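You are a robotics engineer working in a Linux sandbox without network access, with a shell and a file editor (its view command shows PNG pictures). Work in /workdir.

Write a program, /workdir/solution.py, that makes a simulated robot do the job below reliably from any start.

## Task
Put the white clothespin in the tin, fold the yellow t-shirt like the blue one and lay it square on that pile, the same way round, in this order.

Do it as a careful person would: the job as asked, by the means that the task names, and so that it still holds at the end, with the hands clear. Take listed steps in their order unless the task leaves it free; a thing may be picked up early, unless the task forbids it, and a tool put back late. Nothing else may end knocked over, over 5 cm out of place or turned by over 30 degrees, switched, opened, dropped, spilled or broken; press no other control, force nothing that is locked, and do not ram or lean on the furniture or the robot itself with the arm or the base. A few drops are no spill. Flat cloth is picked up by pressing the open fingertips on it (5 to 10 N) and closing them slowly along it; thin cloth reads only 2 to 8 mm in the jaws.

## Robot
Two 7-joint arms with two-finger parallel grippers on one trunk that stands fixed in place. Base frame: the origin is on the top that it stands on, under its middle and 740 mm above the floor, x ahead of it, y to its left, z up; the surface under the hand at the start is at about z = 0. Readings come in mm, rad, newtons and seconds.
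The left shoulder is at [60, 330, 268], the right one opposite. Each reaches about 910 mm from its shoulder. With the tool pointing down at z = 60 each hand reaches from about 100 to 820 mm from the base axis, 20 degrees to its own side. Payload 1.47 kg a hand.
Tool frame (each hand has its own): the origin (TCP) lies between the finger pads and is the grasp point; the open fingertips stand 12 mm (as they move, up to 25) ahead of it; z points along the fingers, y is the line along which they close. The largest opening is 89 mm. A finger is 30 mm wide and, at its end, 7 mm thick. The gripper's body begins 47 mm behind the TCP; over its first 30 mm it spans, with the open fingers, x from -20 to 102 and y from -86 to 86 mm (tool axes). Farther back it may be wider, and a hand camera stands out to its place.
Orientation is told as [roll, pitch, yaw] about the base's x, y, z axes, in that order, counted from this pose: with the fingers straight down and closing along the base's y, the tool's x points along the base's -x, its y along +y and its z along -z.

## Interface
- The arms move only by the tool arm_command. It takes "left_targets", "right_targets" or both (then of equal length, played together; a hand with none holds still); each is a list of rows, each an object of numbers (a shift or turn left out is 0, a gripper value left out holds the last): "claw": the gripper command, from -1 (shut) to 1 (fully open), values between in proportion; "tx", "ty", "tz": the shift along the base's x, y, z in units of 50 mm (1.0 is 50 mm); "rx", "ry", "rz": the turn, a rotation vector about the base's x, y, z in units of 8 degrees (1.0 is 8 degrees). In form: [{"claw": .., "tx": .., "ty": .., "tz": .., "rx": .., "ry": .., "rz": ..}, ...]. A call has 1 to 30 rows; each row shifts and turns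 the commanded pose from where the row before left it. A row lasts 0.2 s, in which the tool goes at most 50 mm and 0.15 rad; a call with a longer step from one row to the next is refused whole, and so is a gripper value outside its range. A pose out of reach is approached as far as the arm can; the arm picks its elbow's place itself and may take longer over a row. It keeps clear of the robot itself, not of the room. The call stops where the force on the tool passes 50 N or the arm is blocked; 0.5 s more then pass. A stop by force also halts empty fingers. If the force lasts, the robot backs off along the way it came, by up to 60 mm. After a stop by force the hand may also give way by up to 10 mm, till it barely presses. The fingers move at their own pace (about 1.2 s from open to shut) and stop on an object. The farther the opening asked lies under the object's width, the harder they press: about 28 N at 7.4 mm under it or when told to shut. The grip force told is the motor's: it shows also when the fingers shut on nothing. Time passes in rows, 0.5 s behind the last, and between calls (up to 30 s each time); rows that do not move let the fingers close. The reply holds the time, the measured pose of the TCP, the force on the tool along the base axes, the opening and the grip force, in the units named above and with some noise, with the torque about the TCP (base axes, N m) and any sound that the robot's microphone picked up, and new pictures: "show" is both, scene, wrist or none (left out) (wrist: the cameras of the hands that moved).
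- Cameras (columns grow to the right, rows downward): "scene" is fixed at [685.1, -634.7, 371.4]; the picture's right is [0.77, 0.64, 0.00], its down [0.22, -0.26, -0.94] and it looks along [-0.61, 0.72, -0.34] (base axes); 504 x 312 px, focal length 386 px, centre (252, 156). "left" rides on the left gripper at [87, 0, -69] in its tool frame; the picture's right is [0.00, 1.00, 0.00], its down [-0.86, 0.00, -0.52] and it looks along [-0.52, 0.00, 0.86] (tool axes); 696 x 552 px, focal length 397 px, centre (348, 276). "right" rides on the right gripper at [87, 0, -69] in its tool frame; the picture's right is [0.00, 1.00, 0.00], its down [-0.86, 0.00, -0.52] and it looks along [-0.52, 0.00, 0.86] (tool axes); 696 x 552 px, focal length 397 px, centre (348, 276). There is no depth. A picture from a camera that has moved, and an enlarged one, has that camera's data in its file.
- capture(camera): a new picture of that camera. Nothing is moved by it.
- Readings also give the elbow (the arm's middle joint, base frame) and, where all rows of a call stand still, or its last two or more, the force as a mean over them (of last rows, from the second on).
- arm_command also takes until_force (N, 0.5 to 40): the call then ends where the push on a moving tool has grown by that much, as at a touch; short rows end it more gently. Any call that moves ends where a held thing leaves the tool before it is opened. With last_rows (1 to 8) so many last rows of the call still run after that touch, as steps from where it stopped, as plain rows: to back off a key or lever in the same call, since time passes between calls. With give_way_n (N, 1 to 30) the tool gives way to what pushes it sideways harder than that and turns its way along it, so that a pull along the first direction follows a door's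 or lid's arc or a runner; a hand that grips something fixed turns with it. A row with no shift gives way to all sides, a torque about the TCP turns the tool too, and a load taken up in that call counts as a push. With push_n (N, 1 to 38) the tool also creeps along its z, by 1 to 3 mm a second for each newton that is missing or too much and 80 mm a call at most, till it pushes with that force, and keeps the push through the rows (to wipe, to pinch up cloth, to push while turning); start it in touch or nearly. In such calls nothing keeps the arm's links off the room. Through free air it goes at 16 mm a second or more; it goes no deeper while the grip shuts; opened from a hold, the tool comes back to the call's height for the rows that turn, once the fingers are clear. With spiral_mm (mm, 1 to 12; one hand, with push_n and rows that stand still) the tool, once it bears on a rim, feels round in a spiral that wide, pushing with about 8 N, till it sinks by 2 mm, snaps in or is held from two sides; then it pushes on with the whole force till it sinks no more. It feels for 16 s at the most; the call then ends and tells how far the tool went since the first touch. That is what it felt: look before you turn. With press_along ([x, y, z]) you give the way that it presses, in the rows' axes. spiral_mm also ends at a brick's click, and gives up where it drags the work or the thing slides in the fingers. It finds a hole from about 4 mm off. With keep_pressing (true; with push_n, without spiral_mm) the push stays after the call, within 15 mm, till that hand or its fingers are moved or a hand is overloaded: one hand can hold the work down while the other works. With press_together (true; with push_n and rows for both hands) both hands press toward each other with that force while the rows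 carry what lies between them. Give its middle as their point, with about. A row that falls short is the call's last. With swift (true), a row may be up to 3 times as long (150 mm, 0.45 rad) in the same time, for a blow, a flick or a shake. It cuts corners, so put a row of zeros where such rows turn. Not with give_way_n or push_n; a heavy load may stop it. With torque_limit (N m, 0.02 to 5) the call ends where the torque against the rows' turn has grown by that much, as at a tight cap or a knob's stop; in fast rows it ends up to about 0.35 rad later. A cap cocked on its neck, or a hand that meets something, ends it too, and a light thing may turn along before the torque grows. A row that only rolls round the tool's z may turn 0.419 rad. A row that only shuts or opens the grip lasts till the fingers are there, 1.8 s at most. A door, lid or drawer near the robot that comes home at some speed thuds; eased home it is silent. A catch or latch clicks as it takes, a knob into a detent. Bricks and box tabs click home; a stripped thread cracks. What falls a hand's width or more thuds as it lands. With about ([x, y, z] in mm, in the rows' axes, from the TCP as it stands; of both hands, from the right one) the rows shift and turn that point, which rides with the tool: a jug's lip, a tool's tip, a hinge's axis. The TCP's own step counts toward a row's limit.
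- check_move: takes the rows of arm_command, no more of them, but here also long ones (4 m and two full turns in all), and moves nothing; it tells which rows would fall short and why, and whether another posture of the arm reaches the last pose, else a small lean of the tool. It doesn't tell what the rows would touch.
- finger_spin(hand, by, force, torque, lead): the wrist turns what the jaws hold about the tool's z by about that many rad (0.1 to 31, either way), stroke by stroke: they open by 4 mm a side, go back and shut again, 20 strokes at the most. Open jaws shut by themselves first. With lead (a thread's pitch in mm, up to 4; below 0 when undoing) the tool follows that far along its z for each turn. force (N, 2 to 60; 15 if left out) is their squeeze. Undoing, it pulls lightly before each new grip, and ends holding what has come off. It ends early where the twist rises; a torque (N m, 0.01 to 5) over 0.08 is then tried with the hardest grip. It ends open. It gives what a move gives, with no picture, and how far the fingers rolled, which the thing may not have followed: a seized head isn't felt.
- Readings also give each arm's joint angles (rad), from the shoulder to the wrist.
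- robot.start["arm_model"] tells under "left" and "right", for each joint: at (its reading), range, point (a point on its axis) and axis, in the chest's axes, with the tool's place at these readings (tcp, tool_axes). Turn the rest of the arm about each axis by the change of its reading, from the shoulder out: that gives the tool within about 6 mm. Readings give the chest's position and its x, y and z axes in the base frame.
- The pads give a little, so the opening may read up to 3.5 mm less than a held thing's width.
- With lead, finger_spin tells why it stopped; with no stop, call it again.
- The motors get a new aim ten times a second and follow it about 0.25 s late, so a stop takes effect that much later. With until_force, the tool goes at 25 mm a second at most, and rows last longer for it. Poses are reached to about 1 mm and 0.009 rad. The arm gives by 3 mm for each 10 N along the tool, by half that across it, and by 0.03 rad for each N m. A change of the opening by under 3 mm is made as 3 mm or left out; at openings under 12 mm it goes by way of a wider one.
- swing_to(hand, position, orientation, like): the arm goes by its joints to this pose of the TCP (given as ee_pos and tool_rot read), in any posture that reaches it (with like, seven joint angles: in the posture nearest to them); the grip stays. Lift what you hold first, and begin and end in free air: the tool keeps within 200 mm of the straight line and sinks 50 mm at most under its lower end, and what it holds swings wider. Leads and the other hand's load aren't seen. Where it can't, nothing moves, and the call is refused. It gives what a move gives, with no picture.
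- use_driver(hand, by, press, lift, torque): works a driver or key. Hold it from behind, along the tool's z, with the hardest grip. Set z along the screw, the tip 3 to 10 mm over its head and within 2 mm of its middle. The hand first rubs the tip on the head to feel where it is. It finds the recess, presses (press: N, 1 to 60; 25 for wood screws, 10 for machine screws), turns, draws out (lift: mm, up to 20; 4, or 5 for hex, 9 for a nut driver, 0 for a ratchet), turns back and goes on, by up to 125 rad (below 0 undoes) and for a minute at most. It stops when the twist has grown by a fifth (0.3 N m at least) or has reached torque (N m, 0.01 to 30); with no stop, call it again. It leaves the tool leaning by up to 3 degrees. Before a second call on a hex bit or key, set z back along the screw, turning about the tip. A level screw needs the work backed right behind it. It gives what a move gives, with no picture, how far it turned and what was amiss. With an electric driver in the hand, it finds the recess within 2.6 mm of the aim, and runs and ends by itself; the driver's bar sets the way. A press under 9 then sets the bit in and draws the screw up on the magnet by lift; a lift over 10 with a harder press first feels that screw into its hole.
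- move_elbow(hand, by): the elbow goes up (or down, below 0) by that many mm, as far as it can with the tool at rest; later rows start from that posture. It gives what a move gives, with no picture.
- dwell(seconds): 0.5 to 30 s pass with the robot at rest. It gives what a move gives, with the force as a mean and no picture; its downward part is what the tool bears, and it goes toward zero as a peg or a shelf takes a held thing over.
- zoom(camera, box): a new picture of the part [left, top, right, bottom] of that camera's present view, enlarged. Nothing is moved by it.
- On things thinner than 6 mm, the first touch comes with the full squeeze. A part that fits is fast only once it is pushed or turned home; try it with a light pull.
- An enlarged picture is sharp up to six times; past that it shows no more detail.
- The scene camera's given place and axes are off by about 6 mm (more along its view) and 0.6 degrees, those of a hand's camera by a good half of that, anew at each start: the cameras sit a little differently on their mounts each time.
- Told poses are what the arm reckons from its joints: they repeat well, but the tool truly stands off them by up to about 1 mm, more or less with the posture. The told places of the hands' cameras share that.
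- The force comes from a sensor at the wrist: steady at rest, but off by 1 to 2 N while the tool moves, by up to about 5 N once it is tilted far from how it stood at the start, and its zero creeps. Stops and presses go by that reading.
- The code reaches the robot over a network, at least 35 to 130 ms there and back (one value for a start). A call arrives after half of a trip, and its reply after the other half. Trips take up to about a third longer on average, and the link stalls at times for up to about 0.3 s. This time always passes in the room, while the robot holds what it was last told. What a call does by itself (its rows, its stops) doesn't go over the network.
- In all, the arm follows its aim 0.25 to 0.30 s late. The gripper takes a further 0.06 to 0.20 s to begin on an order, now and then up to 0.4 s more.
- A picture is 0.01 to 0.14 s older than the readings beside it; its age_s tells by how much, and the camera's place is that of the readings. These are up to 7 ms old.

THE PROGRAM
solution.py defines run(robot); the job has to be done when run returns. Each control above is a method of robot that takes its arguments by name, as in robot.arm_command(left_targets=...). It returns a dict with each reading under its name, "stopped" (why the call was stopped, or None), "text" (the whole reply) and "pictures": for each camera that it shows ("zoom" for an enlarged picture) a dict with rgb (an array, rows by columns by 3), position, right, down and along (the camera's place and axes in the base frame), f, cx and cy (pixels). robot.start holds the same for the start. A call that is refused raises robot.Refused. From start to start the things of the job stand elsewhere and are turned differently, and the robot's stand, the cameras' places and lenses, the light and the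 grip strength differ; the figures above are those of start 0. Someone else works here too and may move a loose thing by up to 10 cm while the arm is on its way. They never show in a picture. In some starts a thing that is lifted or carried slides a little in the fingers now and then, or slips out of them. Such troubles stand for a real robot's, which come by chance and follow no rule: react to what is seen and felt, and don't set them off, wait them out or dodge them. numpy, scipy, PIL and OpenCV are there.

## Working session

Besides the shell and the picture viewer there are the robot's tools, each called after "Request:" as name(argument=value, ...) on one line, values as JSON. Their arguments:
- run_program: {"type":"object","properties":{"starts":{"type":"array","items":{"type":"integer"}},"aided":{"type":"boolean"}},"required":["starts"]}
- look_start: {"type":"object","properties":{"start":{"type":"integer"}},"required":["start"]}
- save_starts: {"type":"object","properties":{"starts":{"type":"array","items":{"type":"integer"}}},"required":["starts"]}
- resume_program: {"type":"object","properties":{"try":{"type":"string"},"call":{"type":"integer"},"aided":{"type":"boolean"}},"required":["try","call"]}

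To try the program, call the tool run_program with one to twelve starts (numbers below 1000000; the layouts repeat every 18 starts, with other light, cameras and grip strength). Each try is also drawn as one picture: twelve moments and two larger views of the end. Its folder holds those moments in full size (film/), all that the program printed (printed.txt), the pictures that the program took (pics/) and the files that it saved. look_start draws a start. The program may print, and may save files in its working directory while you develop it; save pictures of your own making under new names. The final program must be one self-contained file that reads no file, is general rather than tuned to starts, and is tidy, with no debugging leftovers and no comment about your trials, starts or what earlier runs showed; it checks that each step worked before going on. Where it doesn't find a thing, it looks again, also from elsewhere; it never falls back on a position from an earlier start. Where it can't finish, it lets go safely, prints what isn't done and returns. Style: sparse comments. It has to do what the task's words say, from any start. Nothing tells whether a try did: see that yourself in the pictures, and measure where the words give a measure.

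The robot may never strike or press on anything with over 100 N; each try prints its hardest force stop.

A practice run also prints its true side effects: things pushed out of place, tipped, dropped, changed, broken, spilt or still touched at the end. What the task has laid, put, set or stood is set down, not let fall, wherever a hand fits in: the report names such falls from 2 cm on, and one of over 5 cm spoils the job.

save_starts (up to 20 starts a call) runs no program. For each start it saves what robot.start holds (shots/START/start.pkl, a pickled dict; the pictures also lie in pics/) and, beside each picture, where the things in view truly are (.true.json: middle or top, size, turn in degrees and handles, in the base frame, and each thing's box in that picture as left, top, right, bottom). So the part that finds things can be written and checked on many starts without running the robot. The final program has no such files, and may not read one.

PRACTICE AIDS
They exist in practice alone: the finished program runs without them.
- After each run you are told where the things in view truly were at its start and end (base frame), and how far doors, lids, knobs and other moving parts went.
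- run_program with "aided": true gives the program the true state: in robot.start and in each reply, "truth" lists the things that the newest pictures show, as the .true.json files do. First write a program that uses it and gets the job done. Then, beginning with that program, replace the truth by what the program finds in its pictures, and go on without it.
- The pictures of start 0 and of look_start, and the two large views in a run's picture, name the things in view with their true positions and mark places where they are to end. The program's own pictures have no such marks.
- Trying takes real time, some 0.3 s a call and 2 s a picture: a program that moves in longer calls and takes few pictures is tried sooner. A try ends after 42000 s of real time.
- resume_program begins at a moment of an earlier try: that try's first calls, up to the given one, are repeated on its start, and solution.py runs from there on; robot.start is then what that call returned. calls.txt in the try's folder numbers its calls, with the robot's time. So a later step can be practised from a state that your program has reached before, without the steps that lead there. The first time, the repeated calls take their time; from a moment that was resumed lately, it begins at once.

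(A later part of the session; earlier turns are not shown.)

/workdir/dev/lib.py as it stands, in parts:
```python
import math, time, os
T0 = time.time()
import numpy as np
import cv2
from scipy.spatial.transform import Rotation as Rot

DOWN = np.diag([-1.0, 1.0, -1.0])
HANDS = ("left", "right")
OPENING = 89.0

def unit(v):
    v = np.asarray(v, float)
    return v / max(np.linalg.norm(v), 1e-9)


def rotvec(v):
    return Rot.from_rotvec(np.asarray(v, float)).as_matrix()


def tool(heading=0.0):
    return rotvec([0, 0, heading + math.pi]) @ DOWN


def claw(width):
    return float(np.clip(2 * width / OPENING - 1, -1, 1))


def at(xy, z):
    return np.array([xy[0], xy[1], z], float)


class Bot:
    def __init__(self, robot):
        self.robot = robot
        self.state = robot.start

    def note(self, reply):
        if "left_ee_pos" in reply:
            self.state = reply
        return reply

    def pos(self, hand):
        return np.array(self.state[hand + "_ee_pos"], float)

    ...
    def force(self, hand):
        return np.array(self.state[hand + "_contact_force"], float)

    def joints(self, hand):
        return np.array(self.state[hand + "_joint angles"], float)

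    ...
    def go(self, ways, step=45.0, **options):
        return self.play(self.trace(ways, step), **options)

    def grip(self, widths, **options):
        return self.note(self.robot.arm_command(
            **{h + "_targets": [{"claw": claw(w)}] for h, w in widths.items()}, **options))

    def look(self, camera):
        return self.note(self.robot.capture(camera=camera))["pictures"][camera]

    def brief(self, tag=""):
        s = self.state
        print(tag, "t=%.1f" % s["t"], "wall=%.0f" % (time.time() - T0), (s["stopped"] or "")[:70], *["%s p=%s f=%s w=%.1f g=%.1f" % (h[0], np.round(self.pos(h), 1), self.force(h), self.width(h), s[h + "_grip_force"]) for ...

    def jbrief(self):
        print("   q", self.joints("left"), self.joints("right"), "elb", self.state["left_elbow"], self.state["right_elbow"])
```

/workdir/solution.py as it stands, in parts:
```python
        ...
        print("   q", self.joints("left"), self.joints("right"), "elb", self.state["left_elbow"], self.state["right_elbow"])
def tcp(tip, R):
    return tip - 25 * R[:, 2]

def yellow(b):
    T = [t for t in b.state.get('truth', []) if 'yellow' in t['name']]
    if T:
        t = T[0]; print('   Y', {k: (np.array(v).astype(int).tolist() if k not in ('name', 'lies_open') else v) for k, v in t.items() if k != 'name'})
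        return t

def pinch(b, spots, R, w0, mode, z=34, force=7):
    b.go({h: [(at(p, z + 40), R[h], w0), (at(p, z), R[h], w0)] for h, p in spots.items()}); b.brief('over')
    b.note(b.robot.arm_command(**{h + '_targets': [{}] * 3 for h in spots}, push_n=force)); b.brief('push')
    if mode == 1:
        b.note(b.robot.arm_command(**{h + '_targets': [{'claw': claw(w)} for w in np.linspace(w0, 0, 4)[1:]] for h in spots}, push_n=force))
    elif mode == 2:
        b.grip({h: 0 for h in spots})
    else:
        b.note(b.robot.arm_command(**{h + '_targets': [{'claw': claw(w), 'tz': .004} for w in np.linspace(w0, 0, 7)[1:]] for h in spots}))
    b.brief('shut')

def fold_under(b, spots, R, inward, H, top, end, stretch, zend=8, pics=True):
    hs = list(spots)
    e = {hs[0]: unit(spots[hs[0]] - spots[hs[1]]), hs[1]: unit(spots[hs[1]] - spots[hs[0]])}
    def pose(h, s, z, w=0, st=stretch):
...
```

View /workdir/out/a.png

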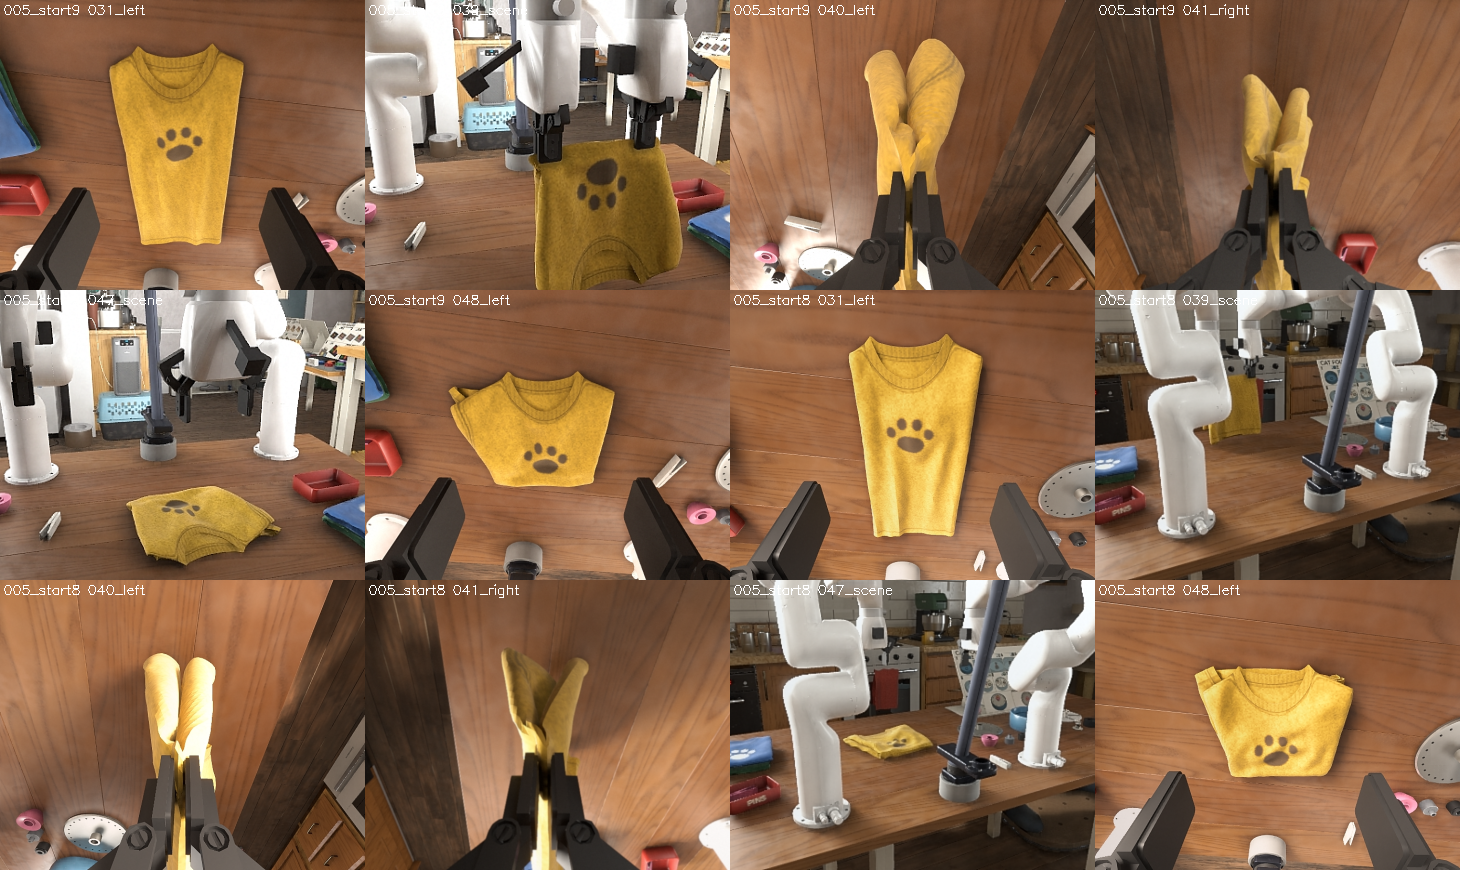

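```bash
cd /workdir; python3 - <<'E'
s=open('dev/lib.py').read()
s=s.replace('T0 = time.time()\n','''T0 = time.time()


def log(*a):
    with open("log.txt", "a") as f:
        print(*a, file=f)

''')
s=s.replace('print(tag,','log(tag,').replace('print("   q"','log("   q"')
s=s.replace('''class Bot:''','''def tcp(tip, R):
    return tip - 25 * R[:, 2]


def stretch_of(hand, p, R):
    d = p - 247 * R[:, 2] - np.array([60, 330 if hand == "left" else -330, 268])
    along = d @ R[:, 2]
    return math.hypot(along, np.linalg.norm(d - along * R[:, 2]) - 76)


def lean(hand, tip, R, axis):
    best = None
    for a in sorted(np.radians(np.arange(-44, 45, 2)), key=abs):
        S = rotvec(axis * a) @ R
        d = stretch_of(hand, tcp(tip, S), S)
        if d < 620:
            return S
        if best is None or d < best[0]:
            best = d, S
    return best[1]


class Bot:''')
open('dev/lib.py','w').write(s)
E
cat > dev/e4.py <<'E'
def yellow(b):
    T = [t for t in b.state.get('truth', []) if 'yellow' in t['name']]
    if T:
        t = T[0]; log('   Y', {k: (np.array(v).astype(int).tolist() if k not in ('name', 'lies_open') else v) for k, v in t.items() if k != 'name'})
        return t

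def pinch(b, spots, R, w0, z=30, force=7):
    b.go({h: [(at(p, z + 45), R[h], w0), (at(p, z), R[h], w0)] for h, p in spots.items()}); b.brief('over')
    for k in range(5):
        b.note(b.robot.arm_command(**{h + '_targets': [{}] * 3 for h in spots}, push_n=force)); b.brief('push')
        if min(b.force(h)[2] for h in spots) > 3:
            break
    b.note(b.robot.arm_command(**{h + '_targets': [{'claw': claw(w)} for w in np.linspace(w0, 0, 4)[1:]] for h in spots}, push_n=force))
    b.brief('shut')

def fold_under(b, spots, R, inward, H, top, end, stretch, zend=8, pause=False, toe=0., wo=26):
    hs = list(spots)
    e = {hs[0]: unit(spots[hs[0]] - spots[hs[1]]), hs[1]: unit(spots[hs[1]] - spots[hs[0]])}
    def pose(h, s, z, w=0, st=stretch, t=0.):
        tip = at(spots[h] + inward * s + e[h] * st / 2, z)
        S = rotvec(np.cross(at(e[h], 0), [0, 0, 1]) * -t) @ R[h]
        S = lean(h, tip, S, at(e[h], 0))
        return (tcp(tip, S), S, w)
    b.go({h: [pose(h, 0, 15, 0, 0), pose(h, top * .5, H * .55, t=toe), pose(h, top, H, t=toe)] for h in hs} if pause else
         {h: [pose(h, 0, 15, 0, 0), pose(h, top * .5, H * .55, t=toe), pose(h, top, H, t=toe), pose(h, (top + end) / 2, (H + zend) / 2, t=toe), pose(h, end, zend)] for h in hs}, step=32); b.brief('top')
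    if pause:
        b.look('scene')
        b.go({h: [pose(h, end, zend)] for h in hs}, step=25); b.brief('down')
    b.grip({h: wo for h in hs}); b.brief('open')
    b.go({h: [pose(h, end - 20, zend + 8, wo), pose(h, end - 35, zend + 50, wo)] for h in hs}, step=25); b.brief('off')

def run(robot):
    n = int(os.getcwd().split('start')[-1].split('_')[0])
    P = dict(w0=32, Vn=90, Vf=92, hv=66, hw=50, toe=0., kind='side', td=28, tw=40, lift=100, roll=0., hf=7)
    P.update({9: {}, 3: dict(lift=75, Vn=82, hw=60), 2: dict(lift=130, tw=56, td=36, Vn=82, hw=40), 13: dict(kind='cv', tw=50, hw=70, hv=62),
              4: dict(kind='cu', tw=80, Vn=86, Vf=86, hv=60), 8: dict(roll=.7, toe=.15), 0: dict(td=20, tw=40, roll=.7, Vn=82, hv=58, lift=85),
              1: dict(td=45, tw=70, lift=110, toe=.25, hw=60), 5: dict(td=22, tw=30, hf=10, Vn=78, Vf=95, hv=64, lift=90),
              6: dict(td=36, tw=56, roll=.7, lift=110, Vn=84, Vf=84, hv=56, hw=60), 7: dict(kind='sidev', td=26, tw=44, lift=100, hf=10), 12: dict(td=14, tw=56, lift=100, Vn=82, hv=70, hw=80)}[n])
    log(P)
    b = Bot(robot)
    T = yellow(b)
    pile = [t for t in robot.start['truth'] if 'blue t' in t['name']][0]
    c = np.array(T['own_corners'])[:, :2]
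    hem = (c[0] + c[1]) / 2; l = unit(c[0] - c[1]); a = np.array([l[1], -l[0]])
    yaw = math.atan2(a[1], a[0])
    S = lambda u, v: hem + a * u + l * v
    cy = S(220, 0)[1]
    side = -1 if cy > 0 else 1
    shift = min(max(abs(cy) - 16, 20), 115)
    R = {h: tool(yaw) for h in HANDS}
    spots = {'right': S(22, side * P['Vn']), 'left': S(408, side * P['Vf'])}
    ways = {}
    for h in HANDS:
        s = np.sign(b.joints(h)[6]) * (1 if h == 'left' else -1)
        p = b.pos(h); q = at(spots[h], 200)
        ways[h] = [((p + q) / 2, tool(s * math.pi / 2)), (q, R[h])]
    b.go(ways)
    pinch(b, spots, R, P['w0'])
    fold_under(b, spots, R, -side * l, 165, 150 - shift, -shift, 6)
    hem = hem + side * l * (shift + P['w0'] / 2)
    spots = {'right': S(22, -side * P['Vn']), 'left': S(408, -side * P['Vf'])}
    b.go({h: [(at(spots[h], 200), R[h], 89)] for h in HANDS})
    b.look('left'); yellow(b)
    pinch(b, spots, R, P['w0'])
    fold_under(b, spots, R, side * l, 145, 133, 0, 6)
    hem = hem - side * l * (P['w0'] / 2)
    b.go({'left': [(at(S(390, 0), 260), R['left'], 89)], 'right': [(at(S(80, -150), 260), R['right'], 89)]})
    b.look('left'); yellow(b); log(hem)
    RL = tool(yaw + math.pi / 2)
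    R = {'left': RL, 'right': tool(yaw - math.pi / 2)}
    spots = {'left': S(221, P['hv']), 'right': S(221, -P['hv'])}
    b.go({h: [(at(spots[h], 150), R[h], P['hw'])] for h in HANDS}); b.brief('side'); b.jbrief()
    pinch(b, spots, R, P['hw'], 32, P['hf'])
    fold_under(b, spots, R, a, 230 - P['hw'] / 2 + 10, 205, -30, 3, 12, toe=P['toe'], wo=32)
    edge = S(221 - 30 - P['hw'] / 2 + 4, 0)
    b.go({'left': [(at(edge + a * 190, 260), tool(yaw), 89)], 'right': [(at(edge - l * 200 - a * 100, 260), R['right'], 89)]})
    b.look('scene'); b.look('left'); t = yellow(b); log(edge)
    py = math.radians(pile['yaw'] + 90); pa = np.array([math.cos(py), math.sin(py)]); pl = np.array([-pa[1], pa[0]]); pc = np.array(pile['centre'][:2])
    half = (P['Vn'] + P['Vf']) / 2
    mid = edge + a * 108
    off = math.pi / 2 if P['kind'] in ('cv', 'sidev') else 0
    def pose(xy, z, hd, th=0., w=0):
        Q = rotvec(np.array([math.cos(hd), math.sin(hd), 0]) * -th) @ tool(hd + off)
        Q = lean('left', at(xy, z), Q, np.array([math.cos(hd), math.sin(hd), 0]))
        return (tcp(at(xy, z), Q), Q, w)
    v = half - P['td'] if P['kind'].startswith('side') else 0
    spot = mid + l * v
    b.go({'left': [(at(spot, 120), tool(yaw + off), P['tw'])]})
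    pinch(b, {'left': spot}, {'left': tool(yaw + off)}, P['tw'], 37, 9)
    b.look('left')
    if P['kind'].startswith('side'):
        L = P['lift']; th = P['roll']
        end = pc + pl * (v - (P['tw'] / 2 if not off else 0) + 10) - pa * 4
        via = end - pl * 230
        b.go({'left': [pose(spot, 20, yaw), pose(spot + l * 15, L, yaw, th)]}, step=20); b.brief('lifted')
        b.look('scene'); b.look('left'); b.look('right')
        b.go({'left': [pose(via, L, py, th), pose(end - pl * 130, L, py, th)]}, step=25); b.brief('edge')
        b.look('scene'); b.look('left')
        b.go({'left': [pose(end - pl * 50, L, py, th), pose(end, 60, py, 0)]}, step=20); b.brief('laid')
    else:
        end = pc
        b.go({'left': [pose(spot, 20, yaw), pose(spot, 170, yaw)]}, step=20); b.brief('lifted')
        b.look('scene'); b.look('left'); b.look('right')
        b.go({'left': [pose(end, 170, py), pose(end, 58, py)]}, step=25); b.brief('laid')
    b.look('scene'); b.look('left')
    b.grip({'left': P['tw'] + 16}); b.brief('open')
    b.go({'left': [pose(end, 120, py, 0, P['tw'] + 16)]}, step=20)
    b.go({'left': [(at(pc + pa * 50, 270), tool(py), 89)]})
    b.look('scene'); b.look('left'); yellow(b); log(pile)
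E
cat dev/lib.py dev/e4.py > solution.py; python3 -c "
import solution as s, numpy as np
print(s.stretch_of('left',np.array([363.3,147.6,322.5]),s.tool(0)), np.linalg.norm(np.array([306.6,198.1,301.3])-[60,330,0]))
e=np.array([0,1,0.]); print(s.rotvec(np.cross(e,[0,0,1])*-.2)@s.tool(1.57)[:,2], s.rotvec(np.array([1,0,0])*-.5)@s.tool(0)[:,2])"
```

```text
410.05217273326815 411.0849790493445
[ 0.         -0.19866933 -0.98006658] [ 0.         -0.47942554 -0.87758256]
```

Request:
run_program(starts=[0,1,2,3,4,5,6,7,8,9,12,13], aided=true)

```text
start 0: the program ran to its end; ended at 85 s after 47 calls; force stops 0; side effects: none; picture: runs/006_start0/film.png
truly, at the start (base frame, mm): white clothespin middle [358.0, -301.0, 8.0], turned 19.0 degrees; yellow t-shirt middle [416.0, -39.0, 2.0], its own corners (two of the hem, then the upper outer ends) [[166.0, 98.0, 2.0], [206.0, -233.0, 2.0], [561.0, -276.0, 3.0], [499.0, 225.0, 3.0]], the middle of its top edge [617.0, -15.0, 2.0], 100% lying open; pink clothespin middle [246.0, 260.0, 12.0], turned -72.0 degrees; red tin middle [224.0, 244.0, 18.0], turned -75.0 degrees; folded blue t-shirt middle [467.0, 365.0, 31.0], turned -95.0 degrees; spout cup middle [235.0, -378.0, 14.0], turned -90.0 degrees; folded green t-shirt middle [465.0, 364.0, 10.0], turned -98.0 degrees; drinking disc middle [375.0, -443.0, 11.0], turned -90.0 degrees; pump cover middle [220.0, -452.0, 15.0], turned -90.0 degrees
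truly, at the end (base frame, mm): white clothespin middle [358.0, -301.0, 8.0], turned 19.0 degrees; tin top [224.0, 244.0, 4.0], turned -75.0 degrees; yellow t-shirt middle [456.0, 296.0, 39.0], its own corners (two of the hem, then the upper outer ends) [[543.0, 181.0, 7.0], [470.0, 144.0, 8.0], [517.0, 233.0, 21.0], [523.0, 339.0, 43.0]], the middle of its top edge [562.0, 349.0, 43.0], 35% lying open; folded blue t-shirt middle [467.0, 365.0, 31.0], turned -95.0 degrees; folded green t-shirt middle [465.0, 364.0, 10.0], turned -98.0 degrees; spout cup middle [235.0, -378.0, 14.0], turned -90.0 degrees; pump cover middle [220.0, -452.0, 15.0], turned -90.0 degrees; drinking disc middle [375.0, -443.0, 11.0], turned -90.0 degrees; pump motor middle [225.0, -515.0, 11.0], turned -90.0 degrees; pink clothespin middle [246.0, 260.0, 12.0], turned -72.0 degrees; red tin middle [224.0, 244.0, 18.0], turned -75.0 degrees

start 1: the program ran to its end; ended at 87 s after 49 calls; force stops 0; side effects: none; picture: runs/006_start1/film.png
truly, at the start (base frame, mm): white clothespin middle [113.0, -159.0, 8.0], turned -128.0 degrees; yellow t-shirt middle [366.0, 11.0, 2.0], its own corners (two of the hem, then the upper outer ends) [[116.0, 148.0, 2.0], [156.0, -183.0, 2.0], [511.0, -226.0, 3.0], [449.0, 275.0, 3.0]], the middle of its top edge [567.0, 35.0, 2.0], 100% lying open; folded blue t-shirt middle [453.0, 408.0, 31.0], turned -102.0 degrees; folded green t-shirt middle [451.0, 408.0, 10.0], turned -104.0 degrees; pink clothespin middle [234.0, 400.0, 12.0], turned -73.0 degrees; red tin middle [211.0, 384.0, 18.0], turned -76.0 degrees; drinking disc middle [325.0, -393.0, 11.0], turned -90.0 degrees
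truly, at the end (base frame, mm): white clothespin middle [113.0, -159.0, 8.0], turned -128.0 degrees; tin top [211.0, 384.0, 4.0], turned -76.0 degrees; yellow t-shirt middle [437.0, 390.0, 55.0], its own corners (two of the hem, then the upper outer ends) [[557.0, 411.0, 69.0], [530.0, 321.0, 48.0], [487.0, 408.0, 49.0], [454.0, 361.0, 51.0]], the middle of its top edge [542.0, 393.0, 48.0], 26% lying open; folded blue t-shirt middle [453.0, 408.0, 31.0], turned -102.0 degrees; spout cup middle [185.0, -328.0, 14.0], turned -90.0 degrees; folded green t-shirt middle [451.0, 408.0, 10.0], turned -104.0 degrees; drinking disc middle [325.0, -393.0, 11.0], turned -90.0 degrees; pink clothespin middle [234.0, 400.0, 12.0], turned -73.0 degrees; red tin middle [211.0, 384.0, 18.0], turned -76.0 degrees

start 2: the program ran to its end; ended at 81 s after 47 calls; force stops 0; side effects: none; picture: runs/006_start2/film.png
truly, at the start (base frame, mm): white clothespin middle [119.0, 121.0, 8.0], turned -5.0 degrees; tin top [117.0, 619.0, 4.0], turned -117.0 degrees; yellow t-shirt middle [416.0, 261.0, 2.0], its own corners (two of the hem, then the upper outer ends) [[166.0, 398.0, 2.0], [207.0, 67.0, 2.0], [561.0, 24.0, 3.0], [500.0, 525.0, 3.0]], the middle of its top edge [618.0, 285.0, 2.0], 100% lying open; folded blue t-shirt middle [455.0, 662.0, 31.0], turned -82.0 degrees; spout cup middle [235.0, -78.0, 14.0], turned -90.0 degrees; drinking disc middle [375.0, -143.0, 11.0], turned -90.0 degrees; folded green t-shirt middle [455.0, 671.0, 10.0], turned -84.0 degrees; pump cover middle [220.0, -152.0, 15.0], turned -90.0 degrees; red tin middle [117.0, 619.0, 18.0], turned -117.0 degrees; pump motor middle [225.0, -215.0, 11.0], turned -90.0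 degrees
truly, at the end (base frame, mm): white clothespin middle [119.0, 121.0, 8.0], turned -5.0 degrees; tin top [117.0, 619.0, 4.0], turned -117.0 degrees; yellow t-shirt middle [448.0, 643.0, 54.0], its own corners (two of the hem, then the upper outer ends) [[544.0, 700.0, 56.0], [558.0, 604.0, 50.0], [497.0, 656.0, 47.0], [525.0, 683.0, 54.0]], the middle of its top edge [545.0, 667.0, 48.0], 27% lying open; folded blue t-shirt middle [454.0, 668.0, 31.0], turned -83.0 degrees; spout cup middle [235.0, -78.0, 14.0], turned -90.0 degrees; folded green t-shirt middle [455.0, 671.0, 10.0], turned -84.0 degrees; pump cover middle [220.0, -152.0, 15.0], turned -90.0 degrees; drinking disc middle [375.0, -143.0, 11.0], turned -90.0 degrees; pump motor middle [225.0, -215.0, 11.0], turned -90.0 degrees; pink clothespin middle [144.0, 616.0, 12.0], turned -114.0 degrees

start 3: the program ran to its end; ended at 81 s after 47 calls; force stops 0; side effects: none; picture: runs/006_start3/film.png
truly, at the start (base frame, mm): white clothespin middle [106.0, 104.0, 8.0], turned 3.0 degrees; tin top [134.0, 611.0, 4.0], turned -105.0 degrees; yellow t-shirt middle [416.0, 261.0, 2.0], its own corners (two of the hem, then the upper outer ends) [[166.0, 398.0, 2.0], [207.0, 67.0, 2.0], [561.0, 24.0, 3.0], [499.0, 525.0, 3.0]], the middle of its top edge [617.0, 285.0, 2.0], 100% lying open; folded blue t-shirt middle [448.0, 676.0, 31.0], turned -89.0 degrees; folded green t-shirt middle [446.0, 679.0, 10.0], turned -91.0 degrees; drinking disc middle [375.0, -143.0, 11.0], turned -90.0 degrees; red tin middle [134.0, 611.0, 18.0], turned -105.0 degrees; spout cup middle [235.0, -78.0, 14.0], turned -90.0 degrees; pump cover middle [220.0, -152.0, 15.0], turned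 -90.0 degrees; pump motor middle [225.0, -215.0, 11.0], turned -90.0 degrees
truly, at the end (base frame, mm): white clothespin middle [106.0, 104.0, 8.0], turned 3.0 degrees; tin top [134.0, 611.0, 4.0], turned -105.0 degrees; yellow t-shirt middle [440.0, 597.0, 40.0], its own corners (two of the hem, then the upper outer ends) [[533.0, 495.0, 7.0], [452.0, 438.0, 10.0], [470.0, 517.0, 5.0], [500.0, 638.0, 50.0]], the middle of its top edge [534.0, 671.0, 46.0], 34% lying open; folded blue t-shirt middle [448.0, 676.0, 31.0], turned -89.0 degrees; spout cup middle [235.0, -78.0, 14.0], turned -90.0 degrees; folded green t-shirt middle [446.0, 679.0, 10.0], turned -91.0 degrees; pump cover middle [220.0, -152.0, 15.0], turned -90.0 degrees; drinking disc middle [375.0, -143.0, 11.0], turned -90.0 degrees; pump motor middle [225.0, -215.0, 11.0], turned -90.0 degrees; fountain bowl middle [310.0, -350.0, 30.0], turned -90.0 degrees; pink clothespin middle [162.0, 614.0, 12.0], turned -102.0 degrees

start 4: the program ran to its end; ended at 80 s after 45 calls; force stops 0; side effects: none; picture: runs/006_start4/film.png
truly, at the start (base frame, mm): white clothespin middle [226.0, -291.0, 8.0], turned 0.0 degrees; tin top [223.0, 279.0, 4.0], turned -112.0 degrees; yellow t-shirt middle [416.0, -39.0, 2.0], its own corners (two of the hem, then the upper outer ends) [[166.0, 98.0, 2.0], [206.0, -233.0, 2.0], [561.0, -276.0, 3.0], [499.0, 225.0, 3.0]], the middle of its top edge [617.0, -15.0, 2.0], 100% lying open; folded blue t-shirt middle [480.0, 376.0, 31.0], turned -85.0 degrees; pink clothespin middle [250.0, 278.0, 12.0], turned -109.0 degrees; folded green t-shirt middle [480.0, 382.0, 10.0], turned -87.0 degrees; red tin middle [223.0, 279.0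, 18.0], turned -112.0 degrees; spout cup middle [235.0, -378.0, 14.0], turned -90.0 degrees; drinking disc middle [375.0, -443.0, 11.0], turned -90.0 degrees; pump cover middle [220.0, -452.0, 15.0], turned -90.0 degrees
truly, at the end (base frame, mm): white clothespin middle [226.0, -291.0, 8.0], turned 0.0 degrees; tin top [223.0, 279.0, 4.0], turned -112.0 degrees; yellow t-shirt middle [477.0, 379.0, 66.0], its own corners (two of the hem, then the upper outer ends) [[578.0, 417.0, 55.0], [578.0, 362.0, 62.0], [523.0, 362.0, 60.0], [519.0, 375.0, 80.0]], the middle of its top edge [586.0, 389.0, 90.0], 20% lying open; folded blue t-shirt middle [480.0, 376.0, 31.0], turned -85.0 degrees; folded green t-shirt middle [480.0, 382.0, 10.0], turned -87.0 degrees; spout cup middle [235.0, -378.0, 14.0], turned -90.0 degrees; pump cover middle [220.0, -452.0, 15.0], turned -90.0 degrees; drinking disc middle [375.0, -443.0, 11.0], turned -90.0 degrees; pump motor middle [225.0, -515.0, 11.0], turned -90.0 degrees; pink clothespin middle [250.0, 278.0, 12.0], turned -109.0 degrees; red tin middle [223.0, 279.0, 18.0], turned -112.0 degrees

start 5: the program ran to its end; ended at 78 s after 47 calls; force stops 0; side effects: none; picture: runs/006_start5/film.png
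truly, at the start (base frame, mm): white clothespin middle [45.0, 98.0, 8.0], turned -93.0 degrees; tin top [117.0, 599.0, 4.0], turned -90.0 degrees; yellow t-shirt middle [416.0, 261.0, 2.0], its own corners (two of the hem, then the upper outer ends) [[166.0, 398.0, 2.0], [207.0, 67.0, 2.0], [561.0, 24.0, 3.0], [499.0, 525.0, 3.0]], the middle of its top edge [617.0, 285.0, 2.0], 100% lying open; folded blue t-shirt middle [487.0, 654.0, 31.0], turned -99.0 degrees; folded green t-shirt middle [486.0, 652.0, 10.0], turned -102.0 degrees; spout cup middle [235.0, -78.0, 14.0], turned -90.0 degrees; drinking disc middle [375.0, -143.0, 11.0], turned -90.0 degrees; pump cover middle [220.0, -152.0, 15.0], turned -90.0 degrees; red tin middle [117.0, 599.0, 18.0], turned -90.0 degrees; pump motor middle [225.0, -215.0, 11.0], turned -90.0 degrees
truly, at the end (base frame, mm): white clothespin middle [45.0, 98.0, 8.0], turned -93.0 degrees; tin top [117.0, 599.0, 4.0], turned -90.0 degrees; yellow t-shirt middle [461.0, 589.0, 42.0], its own corners (two of the hem, then the upper outer ends) [[543.0, 470.0, 9.0], [468.0, 433.0, 11.0], [488.0, 521.0, 12.0], [492.0, 598.0, 63.0]], the middle of its top edge [562.0, 636.0, 50.0], 35% lying open; folded blue t-shirt middle [487.0, 654.0, 31.0], turned -99.0 degrees; spout cup middle [235.0, -78.0, 14.0], turned -90.0 degrees; folded green t-shirt middle [486.0, 652.0, 10.0], turned -102.0 degrees; pump cover middle [220.0, -152.0, 15.0], turned -90.0 degrees; drinking disc middle [375.0, -143.0, 11.0], turned -90.0 degrees; pump motor middle [225.0, -215.0, 11.0], turned -90.0 degrees; fountain bowl middle [310.0, -350.0, 30.0], turned -90.0 degrees

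start 6: the program ran to its end; ended at 76 s after 47 calls; force stops 0; side effects: none; picture: runs/006_start6/film.png
truly, at the start (base frame, mm): white clothespin middle [116.0, -228.0, 8.0], turned 18.0 degrees; tin top [234.0, 327.0, 4.0], turned -57.0 degrees; yellow t-shirt middle [416.0, -39.0, 2.0], its own corners (two of the hem, then the upper outer ends) [[166.0, 98.0, 2.0], [206.0, -233.0, 2.0], [561.0, -276.0, 3.0], [499.0, 225.0, 3.0]], the middle of its top edge [617.0, -15.0, 2.0], 100% lying open; red tin middle [234.0, 327.0, 18.0], turned -57.0 degrees; pink clothespin middle [250.0, 350.0, 12.0], turned -54.0 degrees; spout cup middle [235.0, -378.0, 14.0], turned -90.0 degrees; folded blue t-shirt middle [474.0, 380.0, 31.0], turned -88.0 degrees; drinking disc middle [375.0, -443.0, 11.0], turned -90.0 degrees; folded green t-shirt middle [473.0, 384.0, 10.0], turned -91.0 degrees; pump cover middle [220.0, -452.0, 15.0], turned -90.0 degrees
truly, at the end (base frame, mm): white clothespin middle [116.0, -228.0, 8.0], turned 18.0 degrees; tin top [234.0, 327.0, 4.0], turned -57.0 degrees; yellow t-shirt middle [463.0, 364.0, 56.0], its own corners (two of the hem, then the upper outer ends) [[576.0, 380.0, 57.0], [572.0, 317.0, 51.0], [495.0, 396.0, 64.0], [504.0, 334.0, 50.0]], the middle of its top edge [558.0, 386.0, 65.0], 24% lying open; folded blue t-shirt middle [474.0, 380.0, 31.0], turned -88.0 degrees; folded green t-shirt middle [473.0, 384.0, 10.0], turned -91.0 degrees; spout cup middle [235.0, -378.0, 14.0], turned -90.0 degrees; pump cover middle [220.0, -452.0, 15.0], turned -90.0 degrees; drinking disc middle [375.0, -443.0, 11.0], turned -90.0 degrees; pink clothespin middle [250.0, 350.0, 12.0], turned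 -54.0 degrees; pump motor middle [225.0, -515.0, 11.0], turned -90.0 degrees; red tin middle [234.0, 327.0, 18.0], turned -57.0 degrees

start 7: the program ran to its end; ended at 81 s after 47 calls; force stops 0; side effects: none; picture: runs/006_start7/film.png
truly, at the start (base frame, mm): white clothespin middle [323.0, -314.0, 8.0], turned 24.0 degrees; yellow t-shirt middle [366.0, -89.0, 2.0], its own corners (two of the hem, then the upper outer ends) [[116.0, 48.0, 2.0], [156.0, -283.0, 2.0], [511.0, -326.0, 3.0], [449.0, 175.0, 3.0]], the middle of its top edge [567.0, -65.0, 2.0], 100% lying open; folded blue t-shirt middle [407.0, 299.0, 31.0], turned -75.0 degrees; folded green t-shirt middle [405.0, 308.0, 10.0], turned -78.0 degrees; drinking disc middle [325.0, -493.0, 11.0], turned -90.0 degrees; spout cup middle [185.0, -428.0, 14.0], turned -90.0 degrees; pump cover middle [170.0, -502.0, 15.0], turned -90.0 degrees; red tin middle [62.0, 167.0, 18.0], turned -71.0 degrees
truly, at the end (base frame, mm): white clothespin middle [323.0, -314.0, 8.0], turned 24.0 degrees; tin top [62.0, 167.0, 4.0], turned -71.0 degrees; yellow t-shirt middle [407.0, 236.0, 39.0], its own corners (two of the hem, then the upper outer ends) [[519.0, 123.0, 9.0], [437.0, 67.0, 10.0], [462.0, 170.0, 7.0], [428.0, 300.0, 69.0]], the middle of its top edge [468.0, 324.0, 43.0], 39% lying open; folded blue t-shirt middle [407.0, 299.0, 31.0], turned -75.0 degrees; folded green t-shirt middle [405.0, 308.0, 10.0], turned -78.0 degrees; spout cup middle [185.0, -428.0, 14.0], turned -90.0 degrees; pump cover middle [170.0, -502.0, 15.0], turned -90.0 degrees; drinking disc middle [325.0, -493.0, 11.0], turned -90.0 degrees; pump motor middle [175.0, -565.0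, 11.0], turned -90.0 degrees

start 8: the program ran to its end; ended at 81 s after 47 calls; force stops 0; side effects: none; picture: runs/006_start8/film.png
truly, at the start (base frame, mm): white clothespin middle [93.0, -205.0, 8.0], turned -176.0 degrees; tin top [192.0, 471.0, 4.0], turned -72.0 degrees; yellow t-shirt middle [414.0, 75.0, 2.0], its own corners (two of the hem, then the upper outer ends) [[166.0, 215.0, 2.0], [202.0, -116.0, 2.0], [555.0, -164.0, 3.0], [500.0, 338.0, 3.0]], the middle of its top edge [616.0, 97.0, 2.0], 100% lying open; folded blue t-shirt middle [472.0, 471.0, 31.0], turned -94.0 degrees; folded green t-shirt middle [470.0, 470.0, 10.0], turned -97.0 degrees; pink clothespin middle [214.0, 488.0, 12.0], turned -69.0 degrees; red tin middle [192.0, 471.0, 18.0], turned -72.0 degrees; spout cup middle [235.0, -278.0, 14.0], turned -90.0 degrees; drinking disc middle [375.0, -343.0, 11.0], turned -90.0 degrees
truly, at the end (base frame, mm): white clothespin middle [93.0, -205.0, 8.0], turned -176.0 degrees; tin top [192.0, 471.0, 4.0], turned -72.0 degrees; yellow t-shirt middle [461.0, 430.0, 47.0], its own corners (two of the hem, then the upper outer ends) [[548.0, 489.0, 45.0], [548.0, 340.0, 15.0], [509.0, 410.0, 59.0], [496.0, 429.0, 61.0]], the middle of its top edge [568.0, 449.0, 43.0], 27% lying open; folded blue t-shirt middle [474.0, 484.0, 31.0], turned -97.0 degrees; spout cup middle [235.0, -278.0, 14.0], turned -90.0 degrees; folded green t-shirt middle [470.0, 473.0, 10.0], turned -97.0 degrees; pump cover middle [220.0, -352.0, 15.0], turned -90.0 degrees; drinking disc middle [375.0, -343.0, 11.0], turned -90.0 degrees; pump motor middle [225.0, -415.0, 11.0], turned -90.0 degrees; pink clothespin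 middle [214.0, 488.0, 12.0], turned -69.0 degrees; red tin middle [192.0, 471.0, 18.0], turned -72.0 degrees; fountain bowl middle [310.0, -550.0, 30.0], turned -90.0 degrees

start 9: the program ran to its end; ended at 87 s after 47 calls; force stops 0; side effects: none; picture: runs/006_start9/film.png
truly, at the start (base frame, mm): white clothespin middle [333.0, -267.0, 8.0], turned -17.0 degrees; yellow t-shirt middle [416.0, -39.0, 2.0], its own corners (two of the hem, then the upper outer ends) [[166.0, 98.0, 2.0], [206.0, -233.0, 2.0], [561.0, -276.0, 3.0], [499.0, 225.0, 3.0]], the middle of its top edge [617.0, -15.0, 2.0], 100% lying open; folded blue t-shirt middle [522.0, 342.0, 31.0], turned -75.0 degrees; folded green t-shirt middle [520.0, 352.0, 10.0], turned -78.0 degrees; red tin middle [316.0, 323.0, 18.0], turned -84.0 degrees; spout cup middle [235.0, -378.0, 14.0], turned -90.0 degrees; drinking disc middle [375.0, -443.0, 11.0], turned -90.0 degrees; pump cover middle [220.0, -452.0, 15.0], turned -90.0 degrees
truly, at the end (base frame, mm): white clothespin middle [333.0, -267.0, 8.0], turned -17.0 degrees; tin top [316.0, 323.0, 4.0], turned -84.0 degrees; yellow t-shirt middle [520.0, 265.0, 39.0], its own corners (two of the hem, then the upper outer ends) [[594.0, 176.0, 11.0], [544.0, 91.0, 9.0], [557.0, 231.0, 9.0], [567.0, 337.0, 43.0]], the middle of its top edge [611.0, 352.0, 46.0], 31% lying open; folded blue t-shirt middle [521.0, 358.0, 31.0], turned -82.0 degrees; folded green t-shirt middle [520.0, 354.0, 10.0], turned -79.0 degrees; spout cup middle [235.0, -378.0, 14.0], turned -90.0 degrees; pump cover middle [220.0, -452.0, 15.0], turned -90.0 degrees; drinking disc middle [375.0, -443.0, 11.0], turned -90.0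 degrees; pink clothespin middle [341.0, 335.0, 12.0], turned -81.0 degrees; red tin middle [316.0, 323.0, 18.0], turned -84.0 degrees

start 12: the program ran to its end; ended at 81 s after 48 calls; force stops 0; side effects: none; picture: runs/006_start12/film.png
truly, at the start (base frame, mm): white clothespin middle [241.0, -373.0, 8.0], turned 173.0 degrees; yellow t-shirt middle [416.0, -89.0, 2.0], its own corners (two of the hem, then the upper outer ends) [[166.0, 48.0, 2.0], [206.0, -283.0, 2.0], [561.0, -326.0, 3.0], [499.0, 175.0, 3.0]], the middle of its top edge [617.0, -65.0, 2.0], 100% lying open; spout cup middle [235.0, -428.0, 14.0], turned -90.0 degrees; folded blue t-shirt middle [509.0, 299.0, 31.0], turned -82.0 degrees; drinking disc middle [375.0, -493.0, 11.0], turned -90.0 degrees; folded green t-shirt middle [509.0, 307.0, 10.0], turned -84.0 degrees; pump cover middle [220.0, -502.0, 15.0], turned -90.0 degrees; red tin middle [278.0, 208.0, 18.0], turned -66.0 degrees; pump motor middle [225.0, -565.0, 11.0], turned -90.0 degrees
truly, at the end (base frame, mm): white clothespin middle [241.0, -373.0, 8.0], turned 173.0 degrees; tin top [278.0, 208.0, 4.0], turned -66.0 degrees; yellow t-shirt middle [502.0, 296.0, 53.0], its own corners (two of the hem, then the upper outer ends) [[601.0, 349.0, 52.0], [618.0, 269.0, 48.0], [526.0, 320.0, 51.0], [546.0, 280.0, 47.0]], the middle of its top edge [599.0, 326.0, 49.0], 28% lying open; folded blue t-shirt middle [509.0, 300.0, 31.0], turned -82.0 degrees; folded green t-shirt middle [509.0, 307.0, 10.0], turned -84.0 degrees; spout cup middle [235.0, -428.0, 14.0], turned -90.0 degrees; pump cover middle [220.0, -502.0, 15.0], turned -90.0 degrees; pink clothespin middle [298.0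, 228.0, 12.0], turned -63.0 degrees; drinking disc middle [375.0, -493.0, 11.0], turned -90.0 degrees; red tin middle [278.0, 208.0, 18.0], turned -66.0 degrees; pump motor middle [225.0, -565.0, 11.0], turned -90.0 degrees

start 13: the program ran to its end; ended at 90 s after 45 calls; force stops 0; side effects: none; picture: runs/006_start13/film.png
truly, at the start (base frame, mm): white clothespin middle [127.0, -146.0, 8.0], turned -7.0 degrees; tin top [223.0, 310.0, 4.0], turned -86.0 degrees; yellow t-shirt middle [416.0, 61.0, 2.0], its own corners (two of the hem, then the upper outer ends) [[166.0, 198.0, 2.0], [206.0, -133.0, 2.0], [561.0, -176.0, 3.0], [500.0, 325.0, 3.0]], the middle of its top edge [618.0, 85.0, 2.0], 100% lying open; pink clothespin middle [248.0, 322.0, 12.0], turned -83.0 degrees; red tin middle [223.0, 310.0, 18.0], turned -86.0 degrees; folded blue t-shirt middle [499.0, 461.0, 31.0], turned -79.0 degrees; spout cup middle [235.0, -278.0, 14.0], turned -90.0 degrees; folded green t-shirt middle [498.0, 470.0, 10.0], turned -82.0 degrees; drinking disc middle [375.0, -343.0, 11.0], turned -90.0 degrees; pump cover middle [220.0, -352.0, 15.0], turned -90.0 degrees
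truly, at the end (base frame, mm): white clothespin middle [127.0, -146.0, 8.0], turned -7.0 degrees; tin top [223.0, 310.0, 4.0], turned -86.0 degrees; yellow t-shirt middle [496.0, 457.0, 67.0], its own corners (two of the hem, then the upper outer ends) [[514.0, 490.0, 43.0], [529.0, 428.0, 44.0], [520.0, 483.0, 60.0], [537.0, 436.0, 54.0]], the middle of its top edge [530.0, 470.0, 43.0], 18% lying open; folded blue t-shirt middle [499.0, 461.0, 31.0], turned -79.0 degrees; spout cup middle [235.0, -278.0, 14.0], turned -90.0 degrees; folded green t-shirt middle [498.0, 470.0, 10.0], turned -82.0 degrees; pump cover middle [220.0, -352.0, 15.0], turned -90.0 degrees; drinking disc middle [375.0, -343.0, 11.0], turned -90.0 degrees; pump motor middle [225.0, -415.0, 11.0], turned -90.0 degrees; pink clothespin middle [248.0, 322.0, 12.0], turned -83.0 degrees; fountain bowl middle [310.0, -550.0, 30.0], turned -90.0 degrees; red tin middle [223.0, 310.0, 18.0], turned -86.0 degrees
```

```bash
cd /workdir; ls runs | tail -12 | tr '\n' ' '
```

```text
006_start0 006_start1 006_start12 006_start13 006_start2 006_start3 006_start4 006_start5 006_start6 006_start7 006_start8 006_start9 
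```

```bash
cd /workdir; cat > dev/rect.py <<'E'
import json,cv2,numpy as np
def load(f):
    d=json.load(open(f[:-4]+'.json')); d={k:np.array(v) if isinstance(v,list) else v for k,v in d.items()}
    d['rgb']=cv2.imread(f)[...,::-1].copy(); return d
def top(p,c,size,z,res=1.0,yaw=0):
    n,m=int(size[0]/res),int(size[1]/res)
    u=(n/2-np.arange(n))*res; v=(m/2-np.arange(m))*res
    U,V=np.meshgrid(u,v,indexing='ij')
    P=np.stack([c[0]+U*np.cos(yaw)-V*np.sin(yaw),c[1]+U*np.sin(yaw)+V*np.cos(yaw),np.full_like(U,z)],-1)-p['position']
    d=P@p['along']
    return cv2.remap(p['rgb'],(p['cx']+p['f']*(P@p['right'])/d).astype('f4'),(p['cy']+p['f']*(P@p['down'])/d).astype('f4'),cv2.INTER_LINEAR)
E
cat > dev/v6.py <<'E'
import sys,glob,re,ast; sys.path.insert(0,'dev')
from rect import *
T=[[],[]]
for n in [0,1,2,3,4,5,6,7,8,9,12,13]:
    d=f'runs/006_start{n}'; L=sorted(glob.glob(d+'/pics/*_left.png')); lg=open(d+'/log.txt').read().split('\n')
    Y=[ast.literal_eval(l[5:]) for l in lg if l.startswith('   Y')]
    P=ast.literal_eval(lg[0]); pile=ast.literal_eval(lg[-2])
    sh=[re.findall(r'w=([\d.]+)',l) for l in lg if l.startswith('shut')]
    print(n,{k:P[k] for k in ['Vn','Vf','hv','hw','toe','hf','kind','td','tw','lift','roll']},sh[2],sh[3][0],'top',Y[3]['top_z'],Y[4]['top_z'],lg[-4].split()[2])
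    a=top(load(L[3]),Y[3]['centre'],(300,290),15,1.2,.12); b=top(load(L[-1]),pile['centre'],(300,290),55,1.2,np.radians(pile['yaw']+90))
    for im,t in zip((a,b),T):
        h,w=im.shape[:2]; cv2.rectangle(im,(int(w/2-79),int(h/2-95)),(int(w/2+79),int(h/2+95)),(255,0,255),1); cv2.putText(im,str(n),(3,18),0,.6,(255,255,255),2); t.append(im)
cv2.imwrite('out/a.png',np.vstack([np.hstack(T[0][:6]),np.hstack(T[1][:6]),np.hstack(T[0][6:]),np.hstack(T[1][6:])])[...,::-1])
E
python3 dev/v6.py
```

```text
0 {'Vn': 82, 'Vf': 92, 'hv': 58, 'hw': 50, 'toe': 0.0, 'hf': 7, 'kind': 'side', 'td': 20, 'tw': 40, 'lift': 85, 'roll': 0.7} ['7.6', '7.2'] 4.9 top 31 81 wall=4469
1 {'Vn': 90, 'Vf': 92, 'hv': 66, 'hw': 60, 'toe': 0.25, 'hf': 7, 'kind': 'side', 'td': 45, 'tw': 70, 'lift': 110, 'roll': 0.0} ['8.0', '7.6'] 13.6 top 35 85 wall=4653
2 {'Vn': 82, 'Vf': 92, 'hv': 66, 'hw': 40, 'toe': 0.0, 'hf': 7, 'kind': 'side', 'td': 36, 'tw': 56, 'lift': 130, 'roll': 0.0} ['4.5', '6.7'] 10.9 top 32 86 wall=4696
3 {'Vn': 82, 'Vf': 92, 'hv': 66, 'hw': 60, 'toe': 0.0, 'hf': 7, 'kind': 'side', 'td': 28, 'tw': 40, 'lift': 75, 'roll': 0.0} ['6.7', '7.2'] 4.3 top 32 95 wall=4296
4 {'Vn': 86, 'Vf': 86, 'hv': 60, 'hw': 50, 'toe': 0.0, 'hf': 7, 'kind': 'cu', 'td': 28, 'tw': 80, 'lift': 100, 'roll': 0.0} ['7.2', '7.2'] 13.6 top 34 104 wall=4646
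5 {'Vn': 78, 'Vf': 95, 'hv': 64, 'hw': 50, 'toe': 0.0, 'hf': 10, 'kind': 'side', 'td': 22, 'tw': 30, 'lift': 90, 'roll': 0.0} ['7.6', '6.4'] 4.8 top 28 85 wall=4387
6 {'Vn': 84, 'Vf': 84, 'hv': 56, 'hw': 60, 'toe': 0.0, 'hf': 7, 'kind': 'side', 'td': 36, 'tw': 56, 'lift': 110, 'roll': 0.7} ['8.4', '8.0'] 13.6 top 31 87 wall=4278
7 {'Vn': 90, 'Vf': 92, 'hv': 66, 'hw': 50, 'toe': 0.0, 'hf': 10, 'kind': 'sidev', 'td': 26, 'tw': 44, 'lift': 100, 'roll': 0.0} ['8.0', '7.5'] 5.2 top 29 81 wall=4118
8 {'Vn': 90, 'Vf': 92, 'hv': 66, 'hw': 50, 'toe': 0.15, 'hf': 7, 'kind': 'side', 'td': 28, 'tw': 40, 'lift': 100, 'roll': 0.7} ['5.2', '7.2'] 7.6 top 38 92 wall=4197
9 {'Vn': 90, 'Vf': 92, 'hv': 66, 'hw': 50, 'toe': 0.0, 'hf': 7, 'kind': 'side', 'td': 28, 'tw': 40, 'lift': 100, 'roll': 0.0} ['7.1', '6.8'] 6.8 top 30 86 wall=4572
12 {'Vn': 82, 'Vf': 92, 'hv': 70, 'hw': 80, 'toe': 0.0, 'hf': 7, 'kind': 'side', 'td': 14, 'tw': 56, 'lift': 100, 'roll': 0.0} ['8.0', '7.7'] 11.9 top 32 78 wall=4389
13 {'Vn': 90, 'Vf': 92, 'hv': 62, 'hw': 70, 'toe': 0.0, 'hf': 7, 'kind': 'cv', 'td': 28, 'tw': 50, 'lift': 100, 'roll': 0.0} ['8.7', '8.1'] 11.7 top 29 107 wall=4690
```

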